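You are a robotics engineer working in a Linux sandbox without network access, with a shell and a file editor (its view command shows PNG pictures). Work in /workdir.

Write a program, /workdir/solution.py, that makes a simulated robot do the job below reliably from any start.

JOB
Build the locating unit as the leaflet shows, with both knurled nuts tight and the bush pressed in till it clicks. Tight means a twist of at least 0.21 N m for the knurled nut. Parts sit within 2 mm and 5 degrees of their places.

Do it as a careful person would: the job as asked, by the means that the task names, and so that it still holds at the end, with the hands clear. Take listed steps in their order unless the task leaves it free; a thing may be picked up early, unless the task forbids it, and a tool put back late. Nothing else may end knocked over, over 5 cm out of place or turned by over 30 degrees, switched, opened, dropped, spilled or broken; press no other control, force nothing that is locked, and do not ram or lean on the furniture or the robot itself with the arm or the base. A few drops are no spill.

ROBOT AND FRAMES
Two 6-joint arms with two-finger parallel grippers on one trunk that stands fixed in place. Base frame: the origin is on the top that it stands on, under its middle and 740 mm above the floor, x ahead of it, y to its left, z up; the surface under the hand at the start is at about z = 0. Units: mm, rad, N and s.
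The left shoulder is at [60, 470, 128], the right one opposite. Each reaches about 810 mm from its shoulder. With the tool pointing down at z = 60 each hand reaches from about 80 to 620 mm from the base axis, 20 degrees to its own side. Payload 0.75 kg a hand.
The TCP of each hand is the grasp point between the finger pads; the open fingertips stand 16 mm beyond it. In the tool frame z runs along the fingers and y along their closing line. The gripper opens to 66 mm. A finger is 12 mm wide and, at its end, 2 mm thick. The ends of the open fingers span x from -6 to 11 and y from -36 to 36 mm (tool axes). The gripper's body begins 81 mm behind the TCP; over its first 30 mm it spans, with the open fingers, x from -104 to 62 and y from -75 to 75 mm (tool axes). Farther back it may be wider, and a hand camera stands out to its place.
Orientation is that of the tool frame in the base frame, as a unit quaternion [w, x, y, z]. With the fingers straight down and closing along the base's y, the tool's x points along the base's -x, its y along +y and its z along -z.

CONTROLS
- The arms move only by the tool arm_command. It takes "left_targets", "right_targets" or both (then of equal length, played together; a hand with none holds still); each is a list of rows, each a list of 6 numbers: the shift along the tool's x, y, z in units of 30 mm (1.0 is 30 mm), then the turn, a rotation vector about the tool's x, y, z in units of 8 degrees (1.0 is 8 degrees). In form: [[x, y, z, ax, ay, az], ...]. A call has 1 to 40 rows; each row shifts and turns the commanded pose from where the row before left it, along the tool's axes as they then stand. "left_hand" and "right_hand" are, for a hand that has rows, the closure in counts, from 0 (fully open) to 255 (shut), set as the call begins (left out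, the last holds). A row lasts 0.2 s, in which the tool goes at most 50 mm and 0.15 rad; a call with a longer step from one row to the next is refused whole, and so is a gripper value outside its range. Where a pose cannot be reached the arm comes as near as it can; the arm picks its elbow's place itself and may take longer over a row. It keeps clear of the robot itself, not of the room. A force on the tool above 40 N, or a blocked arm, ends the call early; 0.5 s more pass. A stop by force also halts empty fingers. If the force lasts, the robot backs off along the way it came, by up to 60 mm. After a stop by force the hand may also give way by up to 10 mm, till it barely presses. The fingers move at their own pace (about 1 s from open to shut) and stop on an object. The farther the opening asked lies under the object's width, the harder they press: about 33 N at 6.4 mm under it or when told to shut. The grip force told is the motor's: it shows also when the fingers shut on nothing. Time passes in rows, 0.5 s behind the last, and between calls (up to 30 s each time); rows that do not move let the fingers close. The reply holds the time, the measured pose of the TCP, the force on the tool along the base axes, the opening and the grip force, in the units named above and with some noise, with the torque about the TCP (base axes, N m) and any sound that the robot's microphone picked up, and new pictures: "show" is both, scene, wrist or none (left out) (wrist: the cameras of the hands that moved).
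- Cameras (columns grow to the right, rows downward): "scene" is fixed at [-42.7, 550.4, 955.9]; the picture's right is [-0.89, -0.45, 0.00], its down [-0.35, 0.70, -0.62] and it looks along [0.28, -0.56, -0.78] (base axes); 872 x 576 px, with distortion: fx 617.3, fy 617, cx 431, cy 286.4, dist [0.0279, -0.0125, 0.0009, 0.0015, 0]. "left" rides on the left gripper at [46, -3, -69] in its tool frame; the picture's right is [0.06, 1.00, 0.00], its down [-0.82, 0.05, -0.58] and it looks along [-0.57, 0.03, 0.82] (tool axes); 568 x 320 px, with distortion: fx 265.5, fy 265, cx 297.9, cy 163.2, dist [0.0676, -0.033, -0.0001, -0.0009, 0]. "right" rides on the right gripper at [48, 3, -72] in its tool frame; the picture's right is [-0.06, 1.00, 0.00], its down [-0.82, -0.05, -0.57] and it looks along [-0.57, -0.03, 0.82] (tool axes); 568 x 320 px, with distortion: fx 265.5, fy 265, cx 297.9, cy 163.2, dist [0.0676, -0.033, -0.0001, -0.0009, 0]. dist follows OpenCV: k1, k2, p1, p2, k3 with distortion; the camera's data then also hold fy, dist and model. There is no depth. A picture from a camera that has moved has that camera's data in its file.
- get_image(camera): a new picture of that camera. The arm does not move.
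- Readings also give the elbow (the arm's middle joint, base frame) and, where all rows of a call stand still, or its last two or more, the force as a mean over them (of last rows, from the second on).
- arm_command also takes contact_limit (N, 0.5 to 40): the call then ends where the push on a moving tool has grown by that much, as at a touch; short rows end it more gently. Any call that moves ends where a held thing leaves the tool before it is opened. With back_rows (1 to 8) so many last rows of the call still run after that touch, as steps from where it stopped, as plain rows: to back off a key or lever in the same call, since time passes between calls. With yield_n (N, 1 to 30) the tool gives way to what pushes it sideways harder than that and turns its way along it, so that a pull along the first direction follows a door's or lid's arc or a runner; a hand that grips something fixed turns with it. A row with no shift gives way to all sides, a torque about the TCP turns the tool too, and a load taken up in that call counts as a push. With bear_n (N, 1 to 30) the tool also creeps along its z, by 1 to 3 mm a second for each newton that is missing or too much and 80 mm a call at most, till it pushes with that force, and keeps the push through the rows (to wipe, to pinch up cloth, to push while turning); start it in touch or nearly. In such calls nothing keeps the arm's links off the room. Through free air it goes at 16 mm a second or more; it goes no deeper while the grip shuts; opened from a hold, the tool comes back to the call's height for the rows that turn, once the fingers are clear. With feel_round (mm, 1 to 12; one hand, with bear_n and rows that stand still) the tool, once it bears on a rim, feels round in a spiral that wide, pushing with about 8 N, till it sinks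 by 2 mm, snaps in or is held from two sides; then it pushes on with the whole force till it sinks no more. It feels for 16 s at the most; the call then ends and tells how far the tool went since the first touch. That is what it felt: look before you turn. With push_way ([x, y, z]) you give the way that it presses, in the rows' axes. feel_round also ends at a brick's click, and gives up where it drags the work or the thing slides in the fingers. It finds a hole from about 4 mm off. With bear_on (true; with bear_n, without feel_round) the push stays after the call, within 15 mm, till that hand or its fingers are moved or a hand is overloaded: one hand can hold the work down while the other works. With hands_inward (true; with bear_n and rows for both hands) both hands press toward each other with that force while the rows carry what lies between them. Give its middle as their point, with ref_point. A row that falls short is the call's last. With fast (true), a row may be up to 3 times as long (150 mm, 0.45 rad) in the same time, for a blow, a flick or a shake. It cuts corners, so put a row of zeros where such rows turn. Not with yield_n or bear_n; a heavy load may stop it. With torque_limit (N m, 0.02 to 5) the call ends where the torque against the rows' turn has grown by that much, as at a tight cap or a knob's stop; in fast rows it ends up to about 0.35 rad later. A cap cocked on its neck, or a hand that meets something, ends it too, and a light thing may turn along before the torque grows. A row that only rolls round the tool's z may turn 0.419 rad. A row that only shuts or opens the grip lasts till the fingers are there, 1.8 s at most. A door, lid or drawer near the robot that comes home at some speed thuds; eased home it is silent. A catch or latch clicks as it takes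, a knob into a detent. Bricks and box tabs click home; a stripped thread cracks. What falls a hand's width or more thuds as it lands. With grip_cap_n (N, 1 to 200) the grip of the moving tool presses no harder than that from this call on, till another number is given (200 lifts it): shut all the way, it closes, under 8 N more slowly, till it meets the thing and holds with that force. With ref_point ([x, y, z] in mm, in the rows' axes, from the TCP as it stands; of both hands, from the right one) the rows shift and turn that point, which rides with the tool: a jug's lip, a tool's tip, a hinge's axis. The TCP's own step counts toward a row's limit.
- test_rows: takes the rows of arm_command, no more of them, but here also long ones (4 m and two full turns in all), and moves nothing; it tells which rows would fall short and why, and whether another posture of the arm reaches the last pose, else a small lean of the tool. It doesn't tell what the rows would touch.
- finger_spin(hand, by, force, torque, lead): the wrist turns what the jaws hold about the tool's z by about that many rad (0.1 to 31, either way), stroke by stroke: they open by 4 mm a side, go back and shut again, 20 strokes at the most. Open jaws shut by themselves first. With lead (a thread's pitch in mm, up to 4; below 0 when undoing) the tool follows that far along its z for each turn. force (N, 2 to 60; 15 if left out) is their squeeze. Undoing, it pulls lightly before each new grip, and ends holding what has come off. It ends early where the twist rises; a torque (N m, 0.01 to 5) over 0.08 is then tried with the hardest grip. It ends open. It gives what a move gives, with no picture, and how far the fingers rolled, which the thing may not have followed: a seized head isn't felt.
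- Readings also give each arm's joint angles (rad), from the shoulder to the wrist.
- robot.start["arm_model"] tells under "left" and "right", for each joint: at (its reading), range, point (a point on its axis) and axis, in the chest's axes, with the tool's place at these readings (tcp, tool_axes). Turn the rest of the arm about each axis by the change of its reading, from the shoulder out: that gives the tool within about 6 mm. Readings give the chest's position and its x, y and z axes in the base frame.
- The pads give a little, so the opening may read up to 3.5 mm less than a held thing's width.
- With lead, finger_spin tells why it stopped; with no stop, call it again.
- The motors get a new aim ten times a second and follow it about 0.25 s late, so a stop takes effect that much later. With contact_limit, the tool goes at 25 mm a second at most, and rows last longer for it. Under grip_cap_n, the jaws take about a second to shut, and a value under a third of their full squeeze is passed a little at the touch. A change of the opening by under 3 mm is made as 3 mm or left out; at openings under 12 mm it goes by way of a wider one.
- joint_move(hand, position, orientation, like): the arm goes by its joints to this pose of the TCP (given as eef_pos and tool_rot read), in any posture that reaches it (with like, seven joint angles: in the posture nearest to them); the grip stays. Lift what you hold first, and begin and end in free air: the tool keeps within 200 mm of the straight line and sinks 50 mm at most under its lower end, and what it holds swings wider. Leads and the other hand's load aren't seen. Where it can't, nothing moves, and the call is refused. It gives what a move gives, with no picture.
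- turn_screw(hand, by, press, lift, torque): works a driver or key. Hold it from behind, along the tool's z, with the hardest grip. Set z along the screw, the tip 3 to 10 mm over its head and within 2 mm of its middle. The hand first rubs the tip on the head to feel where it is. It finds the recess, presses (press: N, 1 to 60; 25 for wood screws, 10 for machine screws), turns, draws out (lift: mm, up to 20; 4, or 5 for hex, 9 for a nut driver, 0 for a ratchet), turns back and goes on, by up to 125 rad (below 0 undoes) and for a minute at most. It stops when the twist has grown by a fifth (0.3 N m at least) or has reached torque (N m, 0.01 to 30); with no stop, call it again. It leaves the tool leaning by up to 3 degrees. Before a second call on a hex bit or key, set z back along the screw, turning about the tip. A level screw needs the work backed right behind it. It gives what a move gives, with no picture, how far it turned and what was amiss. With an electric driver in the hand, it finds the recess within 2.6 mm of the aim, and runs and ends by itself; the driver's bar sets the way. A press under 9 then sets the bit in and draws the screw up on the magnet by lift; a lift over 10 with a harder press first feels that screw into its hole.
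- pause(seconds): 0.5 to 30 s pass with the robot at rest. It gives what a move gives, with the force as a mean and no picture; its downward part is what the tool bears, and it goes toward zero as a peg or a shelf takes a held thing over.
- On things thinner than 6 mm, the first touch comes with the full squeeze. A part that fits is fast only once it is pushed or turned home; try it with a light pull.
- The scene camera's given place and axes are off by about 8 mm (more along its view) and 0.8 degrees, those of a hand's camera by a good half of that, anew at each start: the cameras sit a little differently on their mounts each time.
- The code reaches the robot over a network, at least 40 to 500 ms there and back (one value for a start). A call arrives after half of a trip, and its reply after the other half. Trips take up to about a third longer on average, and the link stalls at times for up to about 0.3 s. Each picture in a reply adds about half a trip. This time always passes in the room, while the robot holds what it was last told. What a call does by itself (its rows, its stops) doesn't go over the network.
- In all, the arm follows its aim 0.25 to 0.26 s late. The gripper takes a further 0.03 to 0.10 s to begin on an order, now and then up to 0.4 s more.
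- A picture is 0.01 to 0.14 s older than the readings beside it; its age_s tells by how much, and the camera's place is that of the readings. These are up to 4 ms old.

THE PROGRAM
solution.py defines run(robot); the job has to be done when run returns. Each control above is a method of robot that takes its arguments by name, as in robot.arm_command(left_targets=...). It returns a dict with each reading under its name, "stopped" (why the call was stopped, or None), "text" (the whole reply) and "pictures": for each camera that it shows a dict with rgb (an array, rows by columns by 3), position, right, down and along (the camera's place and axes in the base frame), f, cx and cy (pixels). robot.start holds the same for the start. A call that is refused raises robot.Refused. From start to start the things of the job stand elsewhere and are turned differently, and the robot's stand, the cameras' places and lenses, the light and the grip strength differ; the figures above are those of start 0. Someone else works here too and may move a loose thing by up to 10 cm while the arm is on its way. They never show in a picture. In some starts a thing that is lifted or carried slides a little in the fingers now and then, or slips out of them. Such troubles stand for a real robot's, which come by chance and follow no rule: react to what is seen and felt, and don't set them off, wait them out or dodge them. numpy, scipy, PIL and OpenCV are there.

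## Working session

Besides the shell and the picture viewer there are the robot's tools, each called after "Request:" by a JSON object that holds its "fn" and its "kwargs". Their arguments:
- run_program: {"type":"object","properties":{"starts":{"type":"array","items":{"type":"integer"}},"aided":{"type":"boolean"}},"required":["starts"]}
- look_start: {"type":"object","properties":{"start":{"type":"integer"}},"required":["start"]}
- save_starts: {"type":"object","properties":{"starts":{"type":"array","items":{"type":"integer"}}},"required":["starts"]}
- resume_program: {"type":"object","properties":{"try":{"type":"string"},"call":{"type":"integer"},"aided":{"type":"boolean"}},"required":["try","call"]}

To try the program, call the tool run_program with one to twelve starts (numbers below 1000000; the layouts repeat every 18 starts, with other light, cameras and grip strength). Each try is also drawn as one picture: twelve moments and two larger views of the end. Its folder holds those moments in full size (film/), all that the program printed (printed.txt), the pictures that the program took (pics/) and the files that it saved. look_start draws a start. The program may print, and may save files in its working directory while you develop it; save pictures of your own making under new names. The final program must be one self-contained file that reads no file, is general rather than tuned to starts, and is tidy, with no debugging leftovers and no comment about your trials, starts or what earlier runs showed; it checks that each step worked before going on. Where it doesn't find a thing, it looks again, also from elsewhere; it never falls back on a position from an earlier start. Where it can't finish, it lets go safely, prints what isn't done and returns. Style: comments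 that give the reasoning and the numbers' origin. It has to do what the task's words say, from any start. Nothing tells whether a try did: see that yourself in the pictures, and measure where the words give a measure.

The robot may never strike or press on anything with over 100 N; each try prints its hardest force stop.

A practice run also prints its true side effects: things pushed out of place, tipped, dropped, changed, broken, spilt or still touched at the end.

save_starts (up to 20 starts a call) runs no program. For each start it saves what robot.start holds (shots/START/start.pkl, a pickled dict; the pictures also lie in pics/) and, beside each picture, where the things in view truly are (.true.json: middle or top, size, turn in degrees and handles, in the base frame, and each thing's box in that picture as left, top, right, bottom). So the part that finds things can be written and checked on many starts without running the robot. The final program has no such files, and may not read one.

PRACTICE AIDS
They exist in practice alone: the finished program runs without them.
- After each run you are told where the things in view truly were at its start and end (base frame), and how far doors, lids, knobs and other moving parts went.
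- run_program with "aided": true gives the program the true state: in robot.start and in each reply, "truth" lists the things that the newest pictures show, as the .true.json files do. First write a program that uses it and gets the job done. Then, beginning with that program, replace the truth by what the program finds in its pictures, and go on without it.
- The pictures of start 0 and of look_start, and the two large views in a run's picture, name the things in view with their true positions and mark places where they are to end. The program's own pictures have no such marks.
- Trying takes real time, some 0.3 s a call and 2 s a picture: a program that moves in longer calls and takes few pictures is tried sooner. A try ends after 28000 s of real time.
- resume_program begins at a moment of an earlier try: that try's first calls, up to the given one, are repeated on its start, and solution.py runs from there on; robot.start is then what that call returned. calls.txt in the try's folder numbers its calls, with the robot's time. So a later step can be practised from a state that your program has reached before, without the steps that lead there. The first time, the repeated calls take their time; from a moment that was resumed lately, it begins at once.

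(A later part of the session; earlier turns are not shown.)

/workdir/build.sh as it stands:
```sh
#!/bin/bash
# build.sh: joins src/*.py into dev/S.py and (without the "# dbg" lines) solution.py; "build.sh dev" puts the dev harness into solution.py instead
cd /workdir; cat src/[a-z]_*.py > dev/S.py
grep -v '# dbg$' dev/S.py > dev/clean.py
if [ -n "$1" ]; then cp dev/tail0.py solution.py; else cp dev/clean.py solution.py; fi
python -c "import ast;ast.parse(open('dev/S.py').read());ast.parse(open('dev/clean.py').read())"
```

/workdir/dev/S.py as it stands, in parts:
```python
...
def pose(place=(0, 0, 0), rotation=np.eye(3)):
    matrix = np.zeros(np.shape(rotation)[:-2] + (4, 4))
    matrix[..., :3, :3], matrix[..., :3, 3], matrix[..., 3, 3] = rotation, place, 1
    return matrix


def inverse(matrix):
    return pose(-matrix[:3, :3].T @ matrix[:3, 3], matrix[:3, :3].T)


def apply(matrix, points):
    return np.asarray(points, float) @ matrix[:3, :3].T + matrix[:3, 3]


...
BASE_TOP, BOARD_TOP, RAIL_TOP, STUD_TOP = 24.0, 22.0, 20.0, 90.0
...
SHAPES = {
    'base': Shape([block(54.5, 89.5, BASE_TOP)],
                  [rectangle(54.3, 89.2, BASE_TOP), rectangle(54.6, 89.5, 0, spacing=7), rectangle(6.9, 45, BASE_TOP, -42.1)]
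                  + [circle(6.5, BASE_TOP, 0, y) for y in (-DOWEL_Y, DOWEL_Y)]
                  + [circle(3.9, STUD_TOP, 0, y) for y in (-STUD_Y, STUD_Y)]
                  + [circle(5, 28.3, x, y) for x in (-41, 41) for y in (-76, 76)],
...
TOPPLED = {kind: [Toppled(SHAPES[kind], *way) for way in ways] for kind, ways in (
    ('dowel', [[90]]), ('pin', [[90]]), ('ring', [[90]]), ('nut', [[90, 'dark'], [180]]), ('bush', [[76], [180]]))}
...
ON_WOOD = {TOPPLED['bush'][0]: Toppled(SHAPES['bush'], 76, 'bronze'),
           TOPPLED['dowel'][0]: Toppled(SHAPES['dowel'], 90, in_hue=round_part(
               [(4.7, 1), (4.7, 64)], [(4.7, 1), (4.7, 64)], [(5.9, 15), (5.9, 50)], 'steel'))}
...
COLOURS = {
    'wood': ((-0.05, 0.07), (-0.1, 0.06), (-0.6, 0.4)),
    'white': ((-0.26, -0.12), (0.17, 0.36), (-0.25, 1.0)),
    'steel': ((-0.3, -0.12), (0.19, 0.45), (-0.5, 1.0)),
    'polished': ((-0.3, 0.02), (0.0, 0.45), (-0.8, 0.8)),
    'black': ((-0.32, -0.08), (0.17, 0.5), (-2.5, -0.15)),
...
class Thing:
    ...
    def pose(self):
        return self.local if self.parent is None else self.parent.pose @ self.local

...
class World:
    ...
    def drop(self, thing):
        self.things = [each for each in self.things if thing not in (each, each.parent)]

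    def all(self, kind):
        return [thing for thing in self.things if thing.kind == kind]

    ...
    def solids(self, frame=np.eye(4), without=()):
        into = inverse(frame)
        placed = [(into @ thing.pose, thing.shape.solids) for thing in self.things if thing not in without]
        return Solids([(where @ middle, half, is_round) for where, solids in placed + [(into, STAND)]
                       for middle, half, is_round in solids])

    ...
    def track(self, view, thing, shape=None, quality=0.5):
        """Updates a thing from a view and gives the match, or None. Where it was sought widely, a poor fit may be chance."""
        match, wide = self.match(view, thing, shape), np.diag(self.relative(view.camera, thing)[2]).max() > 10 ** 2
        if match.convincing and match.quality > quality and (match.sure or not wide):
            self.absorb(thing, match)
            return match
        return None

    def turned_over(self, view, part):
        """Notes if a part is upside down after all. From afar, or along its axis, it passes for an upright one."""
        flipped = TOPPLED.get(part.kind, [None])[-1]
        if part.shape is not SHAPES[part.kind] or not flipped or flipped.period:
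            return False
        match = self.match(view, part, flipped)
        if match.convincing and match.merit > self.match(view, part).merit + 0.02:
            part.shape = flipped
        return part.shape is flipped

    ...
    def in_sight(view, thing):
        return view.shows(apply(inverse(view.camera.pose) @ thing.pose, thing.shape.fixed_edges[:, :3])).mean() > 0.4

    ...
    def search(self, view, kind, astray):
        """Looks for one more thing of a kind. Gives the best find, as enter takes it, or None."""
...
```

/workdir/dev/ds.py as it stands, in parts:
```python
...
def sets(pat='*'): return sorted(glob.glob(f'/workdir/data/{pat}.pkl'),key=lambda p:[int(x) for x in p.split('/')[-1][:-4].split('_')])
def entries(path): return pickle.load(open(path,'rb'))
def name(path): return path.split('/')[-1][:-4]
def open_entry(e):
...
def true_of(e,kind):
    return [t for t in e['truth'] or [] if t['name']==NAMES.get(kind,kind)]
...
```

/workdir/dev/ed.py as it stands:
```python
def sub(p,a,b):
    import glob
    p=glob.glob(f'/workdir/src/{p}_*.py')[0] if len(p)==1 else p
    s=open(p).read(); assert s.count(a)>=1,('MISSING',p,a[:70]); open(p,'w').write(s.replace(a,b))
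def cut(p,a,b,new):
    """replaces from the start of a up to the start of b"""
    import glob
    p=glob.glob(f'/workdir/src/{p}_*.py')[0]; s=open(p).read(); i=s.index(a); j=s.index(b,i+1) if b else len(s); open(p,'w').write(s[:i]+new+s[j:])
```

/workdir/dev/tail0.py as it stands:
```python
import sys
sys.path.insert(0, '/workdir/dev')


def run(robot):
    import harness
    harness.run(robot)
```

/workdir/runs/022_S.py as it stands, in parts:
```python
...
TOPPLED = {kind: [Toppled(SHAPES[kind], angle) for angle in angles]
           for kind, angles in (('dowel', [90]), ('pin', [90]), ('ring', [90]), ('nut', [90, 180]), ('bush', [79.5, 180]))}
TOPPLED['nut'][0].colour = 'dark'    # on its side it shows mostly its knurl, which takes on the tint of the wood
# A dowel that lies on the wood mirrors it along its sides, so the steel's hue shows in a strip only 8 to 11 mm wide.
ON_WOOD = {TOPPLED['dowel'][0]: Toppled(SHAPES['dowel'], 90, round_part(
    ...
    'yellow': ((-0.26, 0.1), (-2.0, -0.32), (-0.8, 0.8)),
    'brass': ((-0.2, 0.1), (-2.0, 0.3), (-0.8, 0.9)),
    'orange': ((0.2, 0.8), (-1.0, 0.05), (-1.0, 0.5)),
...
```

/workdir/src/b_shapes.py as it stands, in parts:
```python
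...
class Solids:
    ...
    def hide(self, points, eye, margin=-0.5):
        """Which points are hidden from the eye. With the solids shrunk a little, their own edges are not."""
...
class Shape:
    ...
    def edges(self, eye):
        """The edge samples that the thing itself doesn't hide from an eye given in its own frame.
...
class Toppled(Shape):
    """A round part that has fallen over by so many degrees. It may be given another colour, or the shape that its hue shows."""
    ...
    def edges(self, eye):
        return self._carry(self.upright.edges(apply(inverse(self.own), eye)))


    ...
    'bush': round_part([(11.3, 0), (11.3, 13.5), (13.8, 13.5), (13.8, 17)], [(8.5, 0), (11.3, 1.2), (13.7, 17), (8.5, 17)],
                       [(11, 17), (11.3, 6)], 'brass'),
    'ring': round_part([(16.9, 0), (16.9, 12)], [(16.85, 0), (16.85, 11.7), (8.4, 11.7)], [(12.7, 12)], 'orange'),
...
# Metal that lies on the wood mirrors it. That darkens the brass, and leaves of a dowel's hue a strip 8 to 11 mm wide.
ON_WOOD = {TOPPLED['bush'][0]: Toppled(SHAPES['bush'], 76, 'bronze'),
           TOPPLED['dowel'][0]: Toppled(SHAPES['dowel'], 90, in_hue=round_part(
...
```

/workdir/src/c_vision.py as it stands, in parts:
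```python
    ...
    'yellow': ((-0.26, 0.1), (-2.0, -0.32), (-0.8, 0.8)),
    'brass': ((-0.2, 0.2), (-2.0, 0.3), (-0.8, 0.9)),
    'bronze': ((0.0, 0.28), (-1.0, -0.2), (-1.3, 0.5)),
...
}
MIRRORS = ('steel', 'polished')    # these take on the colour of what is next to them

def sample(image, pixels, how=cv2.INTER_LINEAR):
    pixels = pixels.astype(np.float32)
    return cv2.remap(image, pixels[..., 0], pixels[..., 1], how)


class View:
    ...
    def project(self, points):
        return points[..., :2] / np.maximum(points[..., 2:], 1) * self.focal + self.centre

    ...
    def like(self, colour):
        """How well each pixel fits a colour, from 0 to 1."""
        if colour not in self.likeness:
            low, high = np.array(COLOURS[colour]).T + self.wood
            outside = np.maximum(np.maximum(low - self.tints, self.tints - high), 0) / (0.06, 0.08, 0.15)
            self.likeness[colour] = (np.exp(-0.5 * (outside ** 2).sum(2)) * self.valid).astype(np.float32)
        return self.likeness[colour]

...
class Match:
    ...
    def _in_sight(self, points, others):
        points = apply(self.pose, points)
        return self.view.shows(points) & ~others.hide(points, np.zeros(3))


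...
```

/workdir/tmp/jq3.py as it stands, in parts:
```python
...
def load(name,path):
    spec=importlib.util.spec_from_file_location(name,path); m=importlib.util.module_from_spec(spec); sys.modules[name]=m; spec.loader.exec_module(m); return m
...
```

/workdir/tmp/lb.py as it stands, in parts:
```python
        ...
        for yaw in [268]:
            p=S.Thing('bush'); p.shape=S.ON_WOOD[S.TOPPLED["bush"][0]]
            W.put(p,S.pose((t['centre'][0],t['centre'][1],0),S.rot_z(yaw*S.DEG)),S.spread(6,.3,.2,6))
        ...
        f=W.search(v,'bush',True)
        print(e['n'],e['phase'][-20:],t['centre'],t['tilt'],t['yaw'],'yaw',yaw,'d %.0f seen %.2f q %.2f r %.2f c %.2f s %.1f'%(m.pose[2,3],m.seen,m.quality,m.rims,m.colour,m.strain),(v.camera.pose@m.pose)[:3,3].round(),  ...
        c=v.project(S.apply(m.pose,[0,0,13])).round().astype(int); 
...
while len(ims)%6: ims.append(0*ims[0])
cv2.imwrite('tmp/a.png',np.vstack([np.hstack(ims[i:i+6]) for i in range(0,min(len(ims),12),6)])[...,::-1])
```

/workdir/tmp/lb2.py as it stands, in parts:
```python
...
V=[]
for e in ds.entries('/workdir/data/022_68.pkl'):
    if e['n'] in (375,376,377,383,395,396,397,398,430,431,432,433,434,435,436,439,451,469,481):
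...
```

```bash
cd /workdir; export OMP_NUM_THREADS=1 OPENBLAS_NUM_THREADS=1; export PYTHONPATH=$PYTHONPATH:/workdir/dev; python - <<'E'
from ed import *
sub('c',"'brass': ((-0.2, 0.2), (-2.0, 0.3), (-0.8, 0.9)),","'brass': ((-0.2, 0.1), (-2.0, 0.3), (-0.8, 0.9)),")
sub('b',"ON_WOOD = {TOPPLED['bush'][0]: Toppled(SHAPES['bush'], 76, 'bronze'),","ON_WOOD = {**{shape: Toppled(SHAPES['bush'], angle, 'bronze') for shape, angle in zip(TOPPLED['bush'], (76, 180))},")
sub('d',"""            return False
        match = self.match(view, part, flipped)
""","""            return False
        flipped = ON_WOOD.get(flipped, flipped) if part.pose[2, 3] < BOARD_TOP / 2 else flipped
        match = self.match(view, part, flipped)
""")
E
./build.sh dev;  python tmp/lb.py | grep -v "search None" | cut -c1-4,45-; sed -n 214,224p runs/022_start68/verbose.txt; grep -n "seated at\|not seen on" runs/022_start68/verbose.txt | tail -4; grep -n -A32 "checkpoint bush" runs/022_start61/verbose.txt | cut -c1-200
```

```text
375 9.0 yaw 268 d 233 seen 1.00 q 0.73 r 0.72 c 0.74 s 1.0 [364. 186.  -0.] search [364. 186.  -0.]
389 9.0 yaw 268 d 349 seen 0.00 q 0.00 r 0.00 c 0.00 s 0.0 [358. 185.   0.] search [282.   2.  23.]
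395 9.0 yaw 268 d 225 seen 1.00 q 0.78 r 0.76 c 0.93 s 1.2 [362. 186.  -1.] search [362. 186.  -1.]
396 9.0 yaw 268 d 301 seen 1.00 q 0.85 r 0.94 c 0.96 s 1.0 [363. 187.  -0.] search [363. 187.  -0.]
398 9.0 yaw 268 d 232 seen 1.00 q 0.85 r 0.85 c 0.99 s 0.9 [363. 186.  -0.] search [363. 186.   0.]
431 9.0 yaw 268 d 233 seen 1.00 q 0.68 r 0.64 c 0.68 s 1.3 [364. 186.  -1.] search [281. 121.  23.]
432 9.0 yaw 268 d 317 seen 1.00 q 0.69 r 0.66 c 0.77 s 0.9 [363. 187.  -0.] search [363. 187.  -0.]
433 39.0 yaw 268 d 212 seen 1.00 q 0.85 r 0.89 c 0.94 s 1.0 [361. 185.  -1.] search [362. 186.  -1.]
434 9.0 yaw 268 d 227 seen 1.00 q 0.86 r 0.85 c 0.94 s 0.8 [362. 185.  -0.] search [362. 185.  -0.]
435 9.0 yaw 268 d 276 seen 0.69 q 0.84 r 0.85 c 0.98 s 1.1 [364. 187.  -0.] search [364. 187.  -0.]
436 9.0 yaw 268 d 284 seen 1.00 q 0.86 r 0.85 c 0.99 s 1.0 [363. 186.   0.] search [363. 186.   0.]
439 9.0 yaw 268 d 337 seen 1.00 q 0.81 r 0.81 c 1.00 s 1.0 [363. 186.   0.] search [364. 186.   0.]
451 9.0 yaw 268 d 275 seen 0.42 q 0.86 r 0.85 c 0.99 s 1.1 [363. 183.  -0.] search [363. 183.  -0.]
469 9.0 yaw 268 d 376 seen 1.00 q 0.78 r 0.77 c 0.94 s 1.2 [362. 185.  -0.] search [362. 185.  -0.]
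481 9.0 yaw 268 d 237 seen 1.00 q 0.84 r 0.84 c 0.96 s 1.2 [363. 187.  -1.] search [363. 187.  -1.]
[340 993s] == checkpoint bush
[340 993s]   bush: right arm, lean -5, cost 1.9, shift 0.0 
[349 1019s]    !! arm_command stopped in row 24 (right hand): the held thing left the tool; the commanded pose is now the measured one stopped in row 24 (right hand): the held thing left the tool; the commanded pose is now the measured one
[349 1019s] bush: the right arm was stopped: stopped in row 24 (right hand): the held thing left the tool; the commanded pose is now the measured one
[353 1031s]     seated at [-0.26  3.66 12.17] [ 36.1 -27.2   1.6]
[354 1036s]     seated at [-0.79  0.5   6.62] [ -4.  -22.9  -0.4]
[354 1036s] bush: it has not gone down
[356 1040s]   bush: left arm, lean -25, cost 3.4, shift 0.0 
[358 1054s] bush: it is not where it was
[359 1060s]     found bush [284.  22.  23.] up -1.0 aslant False q 0.72 r 0.74 c 0.47 seen 0.46 d 232
[361 1073s]   bush: left arm, lean -45, cost 13.3, shift 0.0 by way of the top
159:[278 845s]     seated at [-0.08 -0.24  0.93] [-0.8  0.5  0. ]
212:[340 993s]     seated at [-0.86 -0.06  1.23] [-0.7  1.4 -0. ]
218:[353 1031s]     seated at [-0.26  3.66 12.17] [ 36.1 -27.2   1.6]
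219:[354 1036s]     seated at [-0.79  0.5   6.62] [ -4.  -22.9  -0.4]
227:[341 985s] == checkpoint bush
228-[341 985s]   bush: right arm, lean 0, cost 0.8, shift 0.0 
229-[351 1016s]    !! arm_command stopped in row 3 (right hand): the held thing left the tool; the commanded pose is now the measured one stopped in row 3 (right hand): the held thing left the tool; t
230-[351 1016s] bush: the right arm was stopped: stopped in row 3 (right hand): the held thing left the tool; the commanded pose is now the measured one
231-[355 1024s]     seated at [ 0.5  -2.67  9.91] [-32.6  -6.8   1.3]
232-[356 1030s]     seated at [-4.44 -1.71 11.11] [-32.7  13.    4.6]
233-[356 1030s] bush: it has not gone down
234-[356 1030s]   bush: right arm, lean 0, cost 4.6, shift 0.0 
235-[363 1052s]    !! arm_command stopped in row 3 (right hand): the held thing left the tool; the commanded pose is now the measured one stopped in row 3 (right hand): the held thing left the tool; t
236-[363 1052s] bush: the right arm was stopped: stopped in row 3 (right hand): the held thing left the tool; the commanded pose is now the measured one
237-[367 1062s]     seated at [ 2.14 -1.59 12.1 ] [-16.7 -33.8   1.9]
238-[368 1068s]     seated at [ 3.07 -0.43 11.37] [-15.3 -33.4  -2.4]
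239-[368 1068s] bush: it has not gone down
240-[368 1068s]   bush: right arm, lean 5, cost 3.2, shift 0.0 
241-[379 1105s]     over the seat, off by [ 0.17 -1.46  1.22] mm [ 0.18 -0.12 -0.  ] deg [0. 0.]
242-[380 1108s]     over the seat, off by [0.22 1.31 0.16] mm [-0.08  0.21 -0.1 ] deg [0. 0.]
243-[381 1112s]     over the seat, off by [ 0.3  -0.69 -0.62] mm [ 0.02 -0.17  0.12] deg [0. 0.]
244-[382 1114s]     lowered to 71.0, lag 0.14, off [-0.12  0.72] [4.1, 4.1, 5.5]
245-[383 1117s]     wiggled anyway, lag -1.18
246-[384 1118s]     lowered to 68.0, lag -1.18, off [-0.11  0.62] [-0.5, -0.8, 2.7]
247-[385 1119s]     end: part at [-0.17  0.56  3.98  0.    0.   -0.  ]
248-[387 1123s]     seated at [0.06 0.18 2.87] [-0.1 -2.2 -0. ]
249-[390 1132s]     press 0 [-0.38 -0.86  1.49] [2.9, 4.3, 11.6] 
250-[391 1133s]     press 3 [-0.37 -0.86  1.51] [4.2, 3.9, 14.8] 
251-[392 1135s]     press 6 [-0.27 -0.86  1.42] [4.7, 6.0, 17.9] 
252-[393 1136s]     press 9 [-0.15 -0.85  1.46] [1.4, 1.8, 20.1] 
253-[394 1138s]     press 12 [-0.14 -0.95  1.49] [2.8, 2.8, 22.5] 
254-[395 1140s]     press 15 [-0.22 -1.04  1.55] [2.1, 3.3, 23.3] 
255-[396 1141s]     press 18 [-0.22 -1.04  1.55] [-1.0, 0.2, 27.4] 
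256-[397 1143s]     press 21 [-0.21 -1.04  1.46] [0.6, 0.5, 31.1] 
257-[398 1144s]    !! arm_command None heard: snap
258-[398 1144s]     press 24 [-0.39 -1.43  1.02] [0.1, 0.5, 33.5] snap
259-[400 1149s]    TRUTH bush ([341.0, -50.0, 72.0], -4.0, 0, [63.0, 80.0]) seat [344.3 -47.2  62.6]
```

```bash
cd /workdir; export OMP_NUM_THREADS=1 OPENBLAS_NUM_THREADS=1; export PYTHONPATH=$PYTHONPATH:/workdir/dev; ls data | tr '\n' ' '; cat > tmp/bc.py <<'E'
import ds,S,sys,numpy as np,cv2,pickle
out=[]
for path in [p for a in sys.argv[1:] for p in ds.sets(a)]:
    k=0
    for e in ds.entries(path):
        s=pickle.loads(e['before'])
        parts=[t for t in s['world'].things if t.kind=='bush']
        if not parts: continue
        p=parts[0]; cam=s['arms'][e['hand']]['camera']
        rel=S.inverse(cam.pose)@p.pose
        if rel[2,3]<40 or np.linalg.norm(rel[:3,3])>330 or abs(rel[0,3]/rel[2,3])>.9 or abs(rel[1,3]/rel[2,3])>.55: continue
        k+=1
        if p.parent is None and p.pose[2,3]<23 and p.shape is None and k%3: continue
        W,arm,v=ds.open_entry(e); p=W.all('bush')[0]
        for l in W.all('base')+W.all('board'): W.track(v,l)
        m=W.match(v,p)
        if m.seen<.3 or m.quality<.55: continue
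        ts=ds.true_of(e,'bush')
        true=bool(ts) and np.linalg.norm(np.array(ts[0]['centre'][:2])-p.pose[:2,3])<22
        others=W.solids(v.camera.pose,without=[p])
        sk=p.shape.skin[~p.shape.body.hide(p.shape.skin,S.inverse(m.pose)[:3,3])]; sk=sk[m._in_sight(sk,others)]
        if not len(sk): continue
        t=S.sample(v.tints,v.project(S.apply(m.pose,sk))[None])[0]-v.wood
        where='held' if p.parent is not None and p.parent.kind!='base' else 'seat' if p.parent else 'z%.0f up%.0f'%(p.pose[2,3],p.shape.own[2,2])
        out.append((ds.name(path),e['n'],where,true,m.quality,m.colour,t))
pickle.dump(out,open('tmp/bc_%s.pkl'%sys.argv[1][:3],'wb'))
E
(python tmp/bc.py '021*' '022*' & python tmp/bc.py '018*'; wait)
```

```text
014_1.pkl 014_10.pkl 014_11.pkl 014_12.pkl 014_13.pkl 014_3.pkl 014_4.pkl 014_5.pkl 014_6.pkl 014_7.pkl 014_8.pkl 014_9.pkl 017_18.pkl 017_19.pkl 017_22.pkl 017_23.pkl 017_24.pkl 017_25.pkl 017_26.pkl 017_27.pkl 017_28.pkl 017_30.pkl 017_31.pkl 017_32.pkl 018_21.pkl 018_28.pkl 018_30.pkl 018_35.pkl 021_40.pkl 021_47.pkl 021_48.pkl 021_49.pkl 021_50.pkl 021_51.pkl 021_52.pkl 021_53.pkl 021_54.pkl 021_55.pkl 021_56.pkl 021_57.pkl 022_68.pkl 
```

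```bash
cd /workdir; export OMP_NUM_THREADS=1 OPENBLAS_NUM_THREADS=1; export PYTHONPATH=$PYTHONPATH:/workdir/dev; python - <<'E'
import pickle,numpy as np,collections
D=pickle.load(open('tmp/bc_021.pkl','rb'))+pickle.load(open('tmp/bc_018.pkl','rb'))
def like(t,box):
    low,high=np.array(box).T
    o=np.maximum(np.maximum(low-t,t-high),0)/(0.06,0.08,0.15); return np.exp(-.5*(o**2).sum(1)).mean()
boxes={'now':((-0.2, 0.1), (-2.0, 0.3), (-0.8, 0.9)),'b.1':((-0.2, 0.15), (-2.0, 0.1), (-1.0, 0.9)),'b0':((-0.2, 0.15), (-2.0, 0.0), (-1.0, 0.9)),'b-.1':((-0.2, 0.15), (-2.0, -0.1), (-1.0, 0.9)),'b-.2':((-0.2, 0.2), (-2.0, -0.2), (-1.2, 0.9))}
G=collections.defaultdict(list)
for n,k,w,true,q,c,t in D: G[w,true].append((n,k,q,t))
for key,g in sorted(G.items()):
    T=np.vstack([x[3] for x in g]); print(key,len(g),np.percentile(T,[5,25,50,75,95],axis=0).T.round(2).tolist())
    for b,box in boxes.items():
        L=np.array([like(x[3],box) for x in g]); print('    ',b,np.percentile(L,[0,2,10,50,100]).round(2),[(g[i][0],g[i][1]) for i in np.argsort(L)[:3]] if b=='b0' else '')
E
```

```text
('held', np.True_) 93 [[-0.2, 0.02, 0.04, 0.05, 0.08], [-0.43, -0.39, -0.35, -0.29, 0.31], [-1.58, -1.16, -0.75, -0.03, 0.53]]
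     now [0.22 0.28 0.33 0.62 1.  ] 
     b.1 [0.01 0.28 0.36 0.7  1.  ] 
     b0 [0.   0.21 0.24 0.7  1.  ] [('021_55', 463), ('021_55', 466), ('021_55', 470)]
     b-.1 [0.   0.11 0.2  0.7  1.  ] 
     b-.2 [0.   0.02 0.19 0.85 1.  ] 
('seat', np.False_) 1 [[-0.19, -0.17, 0.05, 0.62, 0.81], [0.18, 0.26, 0.29, 0.31, 0.32], [-1.99, -1.24, -0.99, -0.93, -0.9]]
     now [0.25 0.25 0.25 0.25 0.25] 
     b.1 [0.02 0.02 0.02 0.02 0.02] 
     b0 [0. 0. 0. 0. 0.] [('022_68', 353)]
     b-.1 [0. 0. 0. 0. 0.] 
     b-.2 [0. 0. 0. 0. 0.] 
('seat', np.True_) 23 [[-0.2, 0.02, 0.04, 0.05, 0.15], [-0.46, -0.37, -0.36, -0.34, 0.06], [-1.33, -0.7, -0.3, 0.13, 0.49]]
     now [0.23 0.23 0.3  0.88 1.  ] 
     b.1 [0.32 0.34 0.47 0.93 1.  ] 
     b0 [0.32 0.34 0.46 0.92 1.  ] [('021_53', 470), ('021_47', 463), ('018_35', 390)]
     b-.1 [0.32 0.34 0.39 0.87 1.  ] 
     b-.2 [0.21 0.31 0.61 0.98 1.  ] 
('z-0 up0', np.True_) 1 [[0.05, 0.15, 0.2, 0.23, 0.25], [-0.74, -0.61, -0.54, -0.4, -0.13], [-1.34, -1.18, -0.92, -0.72, -0.3]]
     now [0.29 0.29 0.29 0.29 0.29] 
     b.1 [0.54 0.54 0.54 0.54 0.54] 
     b0 [0.54 0.54 0.54 0.54 0.54] [('022_68', 433)]
     b-.1 [0.54 0.54 0.54 0.54 0.54] 
     b-.2 [0.84 0.84 0.84 0.84 0.84] 
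('z22 up1', np.True_) 39 [[-0.22, -0.06, 0.02, 0.04, 0.06], [-0.37, -0.35, -0.33, -0.15, 0.26], [-0.76, -0.28, -0.0, 0.38, 0.55]]
     now [0.78 0.8  0.85 1.   1.  ] 
     b.1 [0.01 0.37 0.63 1.   1.  ] 
     b0 [0.   0.2  0.37 1.   1.  ] [('021_55', 456), ('021_50', 215), ('021_55', 73)]
     b-.1 [0.   0.03 0.28 0.99 1.  ] 
     b-.2 [0.   0.   0.14 0.95 1.  ] 
('z23 up-1', np.True_) 3 [[-0.15, -0.13, -0.06, 0.06, 0.2], [-0.62, -0.39, -0.13, 0.08, 0.17], [-1.15, -0.36, 0.09, 0.25, 0.35]]
     now [0.49 0.51 0.59 1.   1.  ] 
     b.1 [0.73 0.73 0.75 0.86 0.96] 
     b0 [0.52 0.52 0.56 0.73 0.83] [('022_68', 362), ('022_68', 361), ('022_68', 363)]
     b-.1 [0.35 0.36 0.42 0.7  0.72] 
     b-.2 [0.26 0.27 0.31 0.55 0.84] 
('z65 up1', np.True_) 1 [[0.04, 0.05, 0.05, 0.05, 0.06], [-0.38, -0.36, -0.33, -0.31, -0.3], [-0.91, -0.75, -0.7, -0.5, -0.4]]
     now [0.97 0.97 0.97 0.97 0.97] 
     b.1 [1. 1. 1. 1. 1.] 
     b0 [1. 1. 1. 1. 1.] [('018_28', 374)]
     b-.1 [1. 1. 1. 1. 1.] 
     b-.2 [1. 1. 1. 1. 1.] 
('z67 up1', np.True_) 1 [[-0.17, -0.06, 0.04, 0.06, 0.06], [-0.39, -0.37, -0.35, -0.31, -0.2], [-0.59, -0.43, -0.29, 0.28, 0.39]]
     now [1. 1. 1. 1. 1.] 
     b.1 [1. 1. 1. 1. 1.] 
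     b0 [1. 1. 1. 1. 1.] [('018_28', 393)]
     b-.1 [1. 1. 1. 1. 1.] 
     b-.2 [1. 1. 1. 1. 1.] 
('z69 up1', np.True_) 2 [[0.03, 0.05, 0.05, 0.06, 0.07], [-0.41, -0.39, -0.37, -0.36, -0.29], [-1.29, -0.97, -0.63, -0.28, 0.01]]
     now [0.57 0.58 0.61 0.78 1.  ] 
     b.1 [0.86 0.86 0.87 0.93 1.  ] 
     b0 [0.86 0.86 0.87 0.93 1.  ] [('018_28', 375), ('018_28', 394)]
     b-.1 [0.86 0.86 0.87 0.93 1.  ] 
     b-.2 [0.9  0.9  0.91 0.95 1.  ] 
```

```bash
cd /workdir; export OMP_NUM_THREADS=1 OPENBLAS_NUM_THREADS=1; export PYTHONPATH=$PYTHONPATH:/workdir/dev; python - <<'E'
import pickle,numpy as np,collections
D=pickle.load(open('tmp/bc_021.pkl','rb'))+pickle.load(open('tmp/bc_018.pkl','rb'))
def like(t,boxes):
    L=[]
    for box in np.reshape(boxes,(-1,3,2)):
        low,high=np.array(box).T
        o=np.maximum(np.maximum(low-t,t-high),0)/(0.06,0.08,0.15); L.append(np.exp(-.5*(o**2).sum(1)))
    return np.max(L,0).mean()
A=((-0.1, 0.28), (-1.0, -0.2), (-1.8, 0.6))
boxes={'now':((-0.2, 0.1), (-2.0, 0.3), (-0.8, 0.9)),'u.3':(A,((-0.25, 0.05), (-0.4, 0.3), (0.3, 0.9))),'u.1':(A,((-0.25, 0.05), (-0.4, 0.3), (0.1, 0.9))),'u.2n':(A,((-0.25, -0.03), (-0.4, 0.3), (0.2, 0.9))),'u0n':(A,((-0.25, -0.03), (-0.4, 0.3), (0., 0.9)))}
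G=collections.defaultdict(list)
for n,k,w,true,q,c,t in D: G[w,true].append((n,k,q,t))
for key,g in sorted(G.items()):
    print(key,len(g))
    for b,box in boxes.items():
        L=np.array([like(x[3],box) for x in g]); print('    ',b,np.percentile(L,[0,2,10,50,100]).round(2),[(g[i][0],g[i][1]) for i in np.argsort(L)[:3]] if b=='u.2n' else '')
E
```

```text
('held', np.True_) 93
     now [0.22 0.28 0.33 0.62 1.  ] 
     u.3 [0.81 0.87 0.92 1.   1.  ] 
     u.1 [0.81 0.87 0.92 1.   1.  ] 
     u.2n [0.81 0.87 0.92 1.   1.  ] [('021_55', 463), ('022_68', 370), ('021_55', 464)]
     u0n [0.81 0.87 0.93 1.   1.  ] 
('seat', np.False_) 1
     now [0.25 0.25 0.25 0.25 0.25] 
     u.3 [0. 0. 0. 0. 0.] 
     u.1 [0. 0. 0. 0. 0.] 
     u.2n [0. 0. 0. 0. 0.] [('022_68', 353)]
     u0n [0. 0. 0. 0. 0.] 
('seat', np.True_) 23
     now [0.23 0.23 0.3  0.88 1.  ] 
     u.3 [0.65 0.77 0.98 1.   1.  ] 
     u.1 [0.78 0.85 0.98 1.   1.  ] 
     u.2n [0.7  0.8  0.98 1.   1.  ] [('018_28', 370), ('021_50', 390), ('021_48', 392)]
     u0n [0.83 0.87 0.98 1.   1.  ] 
('z-0 up0', np.True_) 1
     now [0.29 0.29 0.29 0.29 0.29] 
     u.3 [0.97 0.97 0.97 0.97 0.97] 
     u.1 [0.97 0.97 0.97 0.97 0.97] 
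     u.2n [0.97 0.97 0.97 0.97 0.97] [('022_68', 433)]
     u0n [0.97 0.97 0.97 0.97 0.97] 
('z22 up1', np.True_) 39
     now [0.78 0.8  0.85 1.   1.  ] 
     u.3 [0.8  0.81 0.88 0.99 1.  ] 
     u.1 [0.8  0.83 0.9  0.99 1.  ] 
     u.2n [0.8  0.82 0.89 0.99 1.  ] [('021_55', 456), ('021_55', 73), ('021_50', 215)]
     u0n [0.8  0.85 0.93 0.99 1.  ] 
('z23 up-1', np.True_) 3
     now [0.49 0.51 0.59 1.   1.  ] 
     u.3 [0.85 0.85 0.86 0.92 0.95] 
     u.1 [0.95 0.95 0.96 0.98 1.  ] 
     u.2n [0.91 0.91 0.92 0.95 0.99] [('022_68', 363), ('022_68', 361), ('022_68', 362)]
     u0n [0.99 0.99 0.99 1.   1.  ] 
('z65 up1', np.True_) 1
     now [0.97 0.97 0.97 0.97 0.97] 
     u.3 [1. 1. 1. 1. 1.] 
     u.1 [1. 1. 1. 1. 1.] 
     u.2n [1. 1. 1. 1. 1.] [('018_28', 374)]
     u0n [1. 1. 1. 1. 1.] 
('z67 up1', np.True_) 1
     now [1. 1. 1. 1. 1.] 
     u.3 [1. 1. 1. 1. 1.] 
     u.1 [1. 1. 1. 1. 1.] 
     u.2n [1. 1. 1. 1. 1.] [('018_28', 393)]
     u0n [1. 1. 1. 1. 1.] 
('z69 up1', np.True_) 2
     now [0.57 0.58 0.61 0.78 1.  ] 
     u.3 [0.99 0.99 0.99 1.   1.  ] 
     u.1 [0.99 0.99 0.99 1.   1.  ] 
     u.2n [0.99 0.99 0.99 1.   1.  ] [('018_28', 375), ('018_28', 394)]
     u0n [0.99 0.99 0.99 1.   1.  ] 
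```

```bash
cd /workdir; export OMP_NUM_THREADS=1 OPENBLAS_NUM_THREADS=1; export PYTHONPATH=$PYTHONPATH:/workdir/dev; cp tmp/src_022/{b_shapes,c_vision,d_world}.py src/; python - <<'E'
from ed import *
sub('c',"    'brass': ((-0.2, 0.1), (-2.0, 0.3), (-0.8, 0.9)),","    'brass': (((-0.1, 0.28), (-1.0, -0.2), (-1.8, 0.6)), ((-0.25, -0.03), (-0.4, 0.3), (0.2, 0.9))),    # and its gleam")
sub('c',"""            low, high = np.array(COLOURS[colour]).T + self.wood
            outside = np.maximum(np.maximum(low - self.tints, self.tints - high), 0) / (0.06, 0.08, 0.15)
            self.likeness[colour] = (np.exp(-0.5 * (outside ** 2).sum(2)) * self.valid).astype(np.float32)
""","""            ranges = np.reshape(COLOURS[colour], (-1, 3, 2)).swapaxes(1, 2) + self.wood
            outside = [np.maximum(np.maximum(low - self.tints, self.tints - high), 0) / (0.06, 0.08, 0.15) for low, high in ranges]
            self.likeness[colour] = (np.exp(-0.5 * np.square(outside).sum(3).min(0)) * self.valid).astype(np.float32)
""")
sub('b',"('bush', [79.5, 180])","('bush', [76, 180])")
E
./build.sh dev; sed -i 's/S.ON_WOOD\[S.TOPPLED\["bush"\]\[0\]\]/S.TOPPLED["bush"][0]/' tmp/lb.py; cat > tmp/bc.py <<'E'
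import ds,S,sys,numpy as np,cv2,pickle
out=[]; rng=np.random.default_rng(0)
for path in [p for a in sys.argv[2:] for p in ds.sets(a)]:
    for e in ds.entries(path):
        if not any(w in e['phase'] for w in ('take','rise_of','withdraw','confirm','regrip','finish','check_seat')) or rng.random()<.3: continue
        W,arm,v=ds.open_entry(e)
        for l in W.all('base')+W.all('board'): W.track(v,l)
        for p in W.things:
            if p.kind not in S.PARTS or (p.parent is not None and p.parent.kind!='base'): continue
            if np.linalg.norm(p.pose[:3,3]-v.camera.pose[:3,3])>230 or not W.in_sight(v,p): continue
            m=W.match(v,p)
            if m.seen<.3 or m.quality<.55: continue
            others=W.solids(v.camera.pose,without=[p])
            sk=p.shape.skin[~p.shape.body.hide(p.shape.skin,S.inverse(m.pose)[:3,3])]; sk=sk[m._in_sight(sk,others)]
            if not len(sk): continue
            t=S.sample(v.tints,v.project(S.apply(m.pose,sk))[None])[0]-v.wood
            out.append((ds.name(path),e['n'],p.kind,'seat' if p.parent else 'loose' if p.shape.own[2,2]>.9 else 'toppled',m.quality,m.colour,t))
pickle.dump(out,open('tmp/bc_%s.pkl'%sys.argv[1],'wb'))
E
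(python tmp/bc.py a '021_4*' '021_5[0-3]' & (python tmp/bc.py b '021_5[4-9]' '018*' '022*'; python tmp/lb.py | grep -v "search None" | cut -c1-4,45-); wait); python - <<'E'
import pickle,numpy as np,collections
D=pickle.load(open('tmp/bc_a.pkl','rb'))+pickle.load(open('tmp/bc_b.pkl','rb'))
G=collections.defaultdict(list)
for n,k,kind,w,q,c,t in D: G[kind,w].append((n,k,c,t))
for key,g in sorted(G.items()):
    L=np.array([x[2] for x in g]); low=[x for x in g if x[2]<.55]
    print(key,len(g),np.percentile(L,[0,2,10,50]).round(2),[(g[i][0],g[i][1]) for i in np.argsort(L)[:2]], np.percentile(np.vstack([x[3] for x in low]),[10,50,90],axis=0).T.round(2).tolist() if low else '')
E
```

```text
375 9.0 yaw 268 d 233 seen 1.00 q 0.73 r 0.72 c 0.77 s 1.0 [364. 186.  -0.] search [364. 186.  -0.]
378 9.0 yaw 268 d 148 seen 0.00 q 0.00 r 0.00 c 0.00 s 0.0 [358. 185.  -0.] search [ 468. -150.   -0.]
395 9.0 yaw 268 d 225 seen 1.00 q 0.78 r 0.76 c 0.93 s 1.2 [362. 186.  -1.] search [362. 186.  -1.]
396 9.0 yaw 268 d 301 seen 1.00 q 0.85 r 0.94 c 0.97 s 1.0 [363. 187.  -0.] search [363. 187.  -0.]
398 9.0 yaw 268 d 232 seen 1.00 q 0.85 r 0.85 c 0.99 s 0.9 [363. 186.  -0.] search [363. 186.   0.]
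413 9.0 yaw 268 d 33 seen 0.00 q 0.00 r 0.00 c 0.00 s 0.0 [358. 185.  -0.] search [560. 498.   1.]
431 9.0 yaw 268 d 233 seen 1.00 q 0.68 r 0.64 c 0.81 s 1.3 [364. 186.  -1.] search [364. 186.  -0.]
432 9.0 yaw 268 d 317 seen 1.00 q 0.69 r 0.66 c 0.91 s 0.9 [363. 187.  -0.] search [363. 187.  -0.]
433 39.0 yaw 268 d 212 seen 1.00 q 0.85 r 0.89 c 0.97 s 1.0 [361. 185.  -1.] search [362. 186.  -1.]
434 9.0 yaw 268 d 227 seen 1.00 q 0.86 r 0.85 c 0.94 s 0.8 [362. 185.  -0.] search [362. 185.  -0.]
435 9.0 yaw 268 d 276 seen 0.69 q 0.84 r 0.85 c 0.98 s 1.1 [364. 187.  -0.] search [364. 187.  -0.]
436 9.0 yaw 268 d 284 seen 1.00 q 0.86 r 0.85 c 0.99 s 1.0 [363. 186.   0.] search [363. 186.   0.]
439 9.0 yaw 268 d 337 seen 1.00 q 0.81 r 0.81 c 1.00 s 1.0 [363. 186.   0.] search [364. 186.   0.]
451 9.0 yaw 268 d 275 seen 0.42 q 0.86 r 0.85 c 0.99 s 1.1 [363. 183.  -0.] search [ 473. -145.   -0.]
469 9.0 yaw 268 d 376 seen 1.00 q 0.78 r 0.77 c 0.94 s 1.2 [362. 185.  -0.] search [362. 185.  -0.]
474 9.0 yaw 268 d 234 seen 0.00 q 0.00 r 0.00 c 0.00 s 0.0 [358. 185.  -0.] search [543. 546.  -0.]
481 9.0 yaw 268 d 237 seen 1.00 q 0.84 r 0.84 c 0.97 s 1.2 [363. 187.  -1.] search [363. 187.  -1.]
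('blue shim', 'loose') 29 [0.8  0.85 0.95 1.  ] [('021_49', 115), ('021_49', 116)] 
('blue shim', 'seat') 11 [0.   0.13 0.66 0.97] [('018_35', 150), ('021_49', 132)] [[0.7, 0.81, 1.08], [0.15, 0.23, 0.26], [-1.73, -1.23, -0.68]]
('bush', 'loose') 77 [0.65 0.83 0.92 0.97] [('021_55', 457), ('021_55', 456)] 
('bush', 'seat') 8 [0.   0.14 0.69 1.  ] [('022_68', 353), ('021_55', 478)] [[-0.18, 0.05, 0.68], [0.24, 0.29, 0.32], [-1.64, -0.99, -0.91]]
('bush', 'toppled') 3 [0.94 0.94 0.94 0.96] [('022_68', 362), ('022_68', 433)] 
('dowel', 'loose') 54 [0.83 0.83 0.9  0.99] [('021_47', 39), ('021_50', 39)] 
('dowel', 'seat') 69 [0.   0.   0.   0.05] [('021_56', 125), ('021_54', 101)] [[-0.48, -0.11, 0.05], [-0.64, 0.22, 0.76], [-1.23, -0.71, -0.16]]
('dowel', 'toppled') 3 [0.47 0.47 0.48 0.49] [('021_51', 154), ('021_51', 149)] [[-0.19, -0.05, 0.01], [0.01, 0.13, 0.28], [-0.66, -0.34, 0.08]]
('green shim', 'loose') 37 [0.96 0.96 0.99 1.  ] [('018_21', 131), ('018_35', 107)] 
('nut', 'loose') 126 [0.6  0.62 0.65 0.99] [('021_52', 223), ('018_30', 263)] 
('nut', 'seat') 73 [0.3  0.54 0.72 0.93] [('021_55', 534), ('021_48', 416)] [[-0.2, -0.01, 0.02], [-0.02, 0.08, 0.32], [-2.13, -1.22, -0.56]]
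('nut', 'toppled') 20 [0.73 0.74 0.82 0.97] [('018_30', 330), ('018_30', 246)] 
('pin', 'loose') 29 [0.51 0.72 0.9  0.98] [('021_55', 92), ('021_51', 154)] [[0.01, 0.04, 0.04], [-0.2, -0.08, -0.01], [-0.45, -0.4, -0.11]]
('pin', 'seat') 9 [0.76 0.77 0.8  0.88] [('021_49', 406), ('021_50', 418)] 
('red shim', 'loose') 36 [0.77 0.81 0.95 1.  ] [('021_49', 136), ('021_47', 191)] 
('red shim', 'seat') 13 [0.57 0.57 0.61 0.69] [('021_56', 164), ('021_49', 151)] 
('retainer', 'loose') 39 [0.86 0.87 0.89 0.97] [('018_30', 150), ('021_49', 152)] 
('retainer', 'seat') 90 [0.85 0.86 0.88 0.99] [('021_53', 448), ('021_52', 377)] 
('ring', 'loose') 28 [0.97 0.97 0.99 1.  ] [('021_50', 383), ('018_30', 421)] 
('ring', 'seat') 17 [0.55 0.57 0.65 0.97] [('021_48', 416), ('018_35', 417)] 
('riser', 'loose') 25 [0.56 0.66 0.98 1.  ] [('021_55', 93), ('021_55', 92)] 
('riser', 'seat') 11 [0.76 0.8  0.99 1.  ] [('021_55', 112), ('018_21', 109)] 
('washer', 'loose') 97 [0.32 0.82 0.99 1.  ] [('021_55', 266), ('021_55', 259)] [[-0.19, -0.18, -0.17], [0.25, 0.26, 0.29], [-0.86, -0.75, -0.61]]
('washer', 'seat') 49 [0.   0.   0.58 1.  ] [('018_21', 349), ('022_68', 361)] [[-0.2, -0.19, -0.11], [0.21, 0.29, 0.3], [-2.15, -0.75, -0.4]]
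```

```bash
cd /workdir; export OMP_NUM_THREADS=1 OPENBLAS_NUM_THREADS=1; export PYTHONPATH=$PYTHONPATH:/workdir/dev; cat > tmp/lb3.py <<'E'
import ds,S,sys,numpy as np,cv2
ims=[]
for e in ds.entries('/workdir/data/022_68.pkl'):
    if e['n'] not in (378,413,451,474): continue
    W,arm,v=ds.open_entry(e)
    for l in W.all('base')+W.all('board'): W.track(v,l)
    for p in W.all('bush'): W.drop(p)
    f=W.search(v,'bush',True)
    if not f: continue
    m=f[0]; print(e['n'],'up',m.shape.own[2,2],'d %.0f seen %.2f q %.2f r %.2f c %.2f s %.1f'%(m.pose[2,3],m.seen,m.quality,m.rims,m.colour,m.strain))
    im=cv2.resize(v.image.clip(0,255).astype(np.uint8),None,fx=1.25,fy=1.25,interpolation=cv2.INTER_CUBIC)
    for q in v.project(S.apply(m.pose,m.shape.edges(S.inverse(m.pose)[:3,3])[:,:3])): im[tuple((q*1.25).round().astype(int)[::-1].clip(0,[399,709]))]=(255,0,0)
    ims.append(im)
cv2.imwrite('tmp/a.png',np.vstack([np.hstack(ims[i:i+2]) for i in (0,2)])[...,::-1])
E
python tmp/lb3.py
```

```text
378 up 0.24192189559966767 d 340 seen 0.41 q 0.80 r 0.89 c 0.87 s 2.7
413 up 0.24192189559966767 d 221 seen 1.00 q 0.66 r 0.73 c 0.98 s 1.4
451 up 0.24192189559966767 d 207 seen 0.41 q 0.80 r 0.88 c 0.88 s 1.1
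474 up 0.24192189559966767 d 223 seen 1.00 q 0.68 r 0.71 c 0.98 s 0.3
```

View /workdir/tmp/a.png

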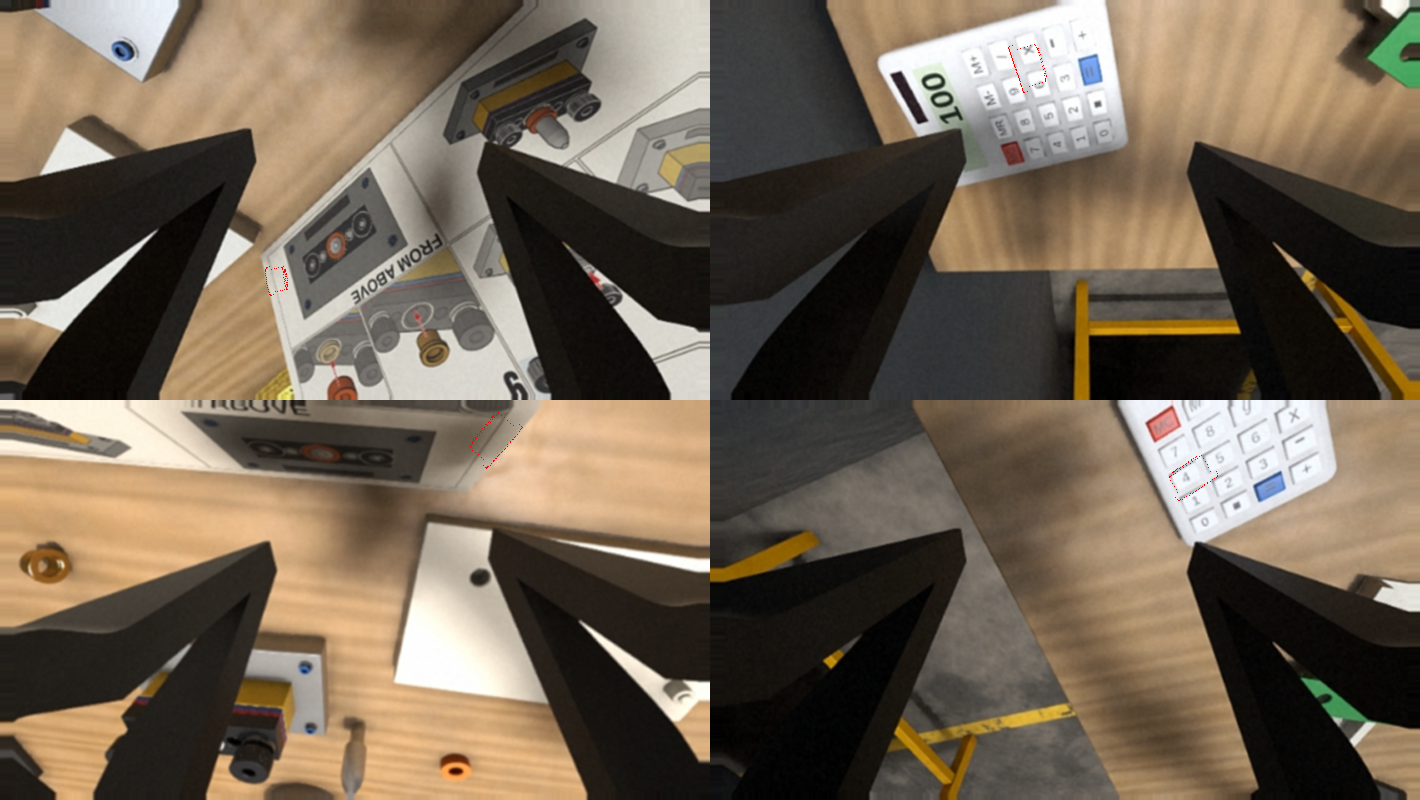

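```bash
cd /workdir; export OMP_NUM_THREADS=1 OPENBLAS_NUM_THREADS=1; export PYTHONPATH=$PYTHONPATH:/workdir/dev; python - <<'E'
from ed import *
sub('c',"    'brass': (((-0.1, 0.28), (-1.0, -0.2), (-1.8, 0.6)), ((-0.25, -0.03), (-0.4, 0.3), (0.2, 0.9))),    # and its gleam","    'brass': ((-0.1, 0.28), (-1.0, -0.2), (-1.8, 0.6)),")
sub('c',"MIRRORS = (","COLOURS['brass or gleam'] = COLOURS['brass'], ((-0.25, -0.03), (-0.4, 0.3), (0.2, 0.9))    # a flat face may mirror a lamp\nMIRRORS = (")
sub('b',"[(11, 17), (11.3, 6)], 'brass')","[(11, 17), (11.3, 6)], 'brass or gleam')")
sub('b',"TOPPLED['nut'][0].colour = 'dark'    # on its side it shows mostly its knurl, which takes on the tint of the wood\n","# On its side a nut shows mostly its knurl, which takes on the tint of the wood, and the bush gleams only in a stripe.\nTOPPLED['nut'][0].colour, TOPPLED['bush'][0].colour = 'dark', 'brass'\n")
E
./build.sh dev;  python tmp/lb.py | grep -v "search None" | cut -c1-4,45-; cat tmp/ev2.py
```

```text
375 9.0 yaw 268 d 233 seen 1.00 q 0.73 r 0.72 c 0.76 s 1.0 [364. 186.  -0.] search [364. 186.  -0.]
395 9.0 yaw 268 d 225 seen 1.00 q 0.78 r 0.76 c 0.93 s 1.2 [362. 186.  -1.] search [362. 186.  -1.]
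396 9.0 yaw 268 d 301 seen 1.00 q 0.85 r 0.94 c 0.97 s 1.0 [363. 187.  -0.] search [363. 187.  -0.]
398 9.0 yaw 268 d 232 seen 1.00 q 0.85 r 0.85 c 0.99 s 0.9 [363. 186.  -0.] search [363. 186.   0.]
431 9.0 yaw 268 d 233 seen 1.00 q 0.68 r 0.64 c 0.69 s 1.3 [364. 186.  -1.] search [364. 186.  -0.]
432 9.0 yaw 268 d 317 seen 1.00 q 0.69 r 0.66 c 0.78 s 0.9 [363. 187.  -0.] search [363. 187.  -0.]
433 39.0 yaw 268 d 212 seen 1.00 q 0.85 r 0.89 c 0.97 s 1.0 [361. 185.  -1.] search [362. 186.  -1.]
434 9.0 yaw 268 d 227 seen 1.00 q 0.86 r 0.85 c 0.94 s 0.8 [362. 185.  -0.] search [362. 185.  -0.]
435 9.0 yaw 268 d 276 seen 0.69 q 0.84 r 0.85 c 0.98 s 1.1 [364. 187.  -0.] search [364. 187.  -0.]
436 9.0 yaw 268 d 284 seen 1.00 q 0.86 r 0.85 c 0.99 s 1.0 [363. 186.   0.] search [363. 186.   0.]
439 9.0 yaw 268 d 337 seen 1.00 q 0.81 r 0.81 c 1.00 s 1.0 [363. 186.   0.] search [364. 186.   0.]
451 9.0 yaw 268 d 275 seen 0.42 q 0.86 r 0.85 c 0.99 s 1.1 [363. 183.  -0.] search [363. 183.  -0.]
469 9.0 yaw 268 d 376 seen 1.00 q 0.78 r 0.77 c 0.94 s 1.2 [362. 185.  -0.] search [362. 185.  -0.]
481 9.0 yaw 268 d 237 seen 1.00 q 0.84 r 0.84 c 0.97 s 1.2 [363. 187.  -1.] search [363. 187.  -1.]
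"""search on survey views: hides each kind from the world, searches, compares with the truth"""
from ds import *
import time
S.print=lambda *a,**k:None
out=[]; astray=len(sys.argv)>2
for p in sets():
    if int(name(p).split('_')[1])%2!=int(sys.argv[1]) or name(p)=='014_3': continue
    es=[e for e in entries(p) if e['phase'].endswith('survey')][:14]
    for e in es[::3 if astray else 1]:
        W,arm,view=open_entry(e)
        if not W.all('board'): continue
        for t in W.all('base')+W.all('board'): W.track(view,t)
        for t in W.loose(S.PARTS)+W.all('rails'): W.drop(t)
        for k in S.PARTS:
            T=[true_pose(t) for t in true_of(e,k)]; got=set(); t0=time.process_time()
            for _ in range(2 if k in('nut','dowel','washer') else 1):
                f=W.search(view,k,astray)
                if not f: break
                m=f[0]; t=W.enter(k,*f); d=[np.linalg.norm(x[:3,3]-t.pose[:3,3]) for x in T]; ok=min(d,default=99)<14 and np.argmin(d) not in got and not isinstance(t.shape,S.Toppled) and f[2] is S.RESTING
                if ok: got.add(np.argmin(d))
                out.append((name(p),e['n'],k,'ok' if ok else 'FALSE',m.quality,m.rims,m.colour,m.seen,np.linalg.norm(m.pose[:3,3]),t.pose[:3,3].round(),type(t.shape).__name__,time.process_time()-t0))
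            sh=W.shown(view,S.sight(k))
            for i,x in enumerate(T):
                c=((x[:2,3]-S.CELLS[0,0,:2])/20).round().astype(int)
                if i not in got and x[2,3]<40 and (sh[c[0],c[1]] or 0): out.append((name(p),e['n'],k,'MISS',0,0,0,0,np.linalg.norm(x[:3,3]-arm.camera.pose[:3,3]),x[:3,3],'',0))
pickle.dump(out,open(f'/workdir/tmp/ev2_{sys.argv[1]}.pkl','wb'))
```

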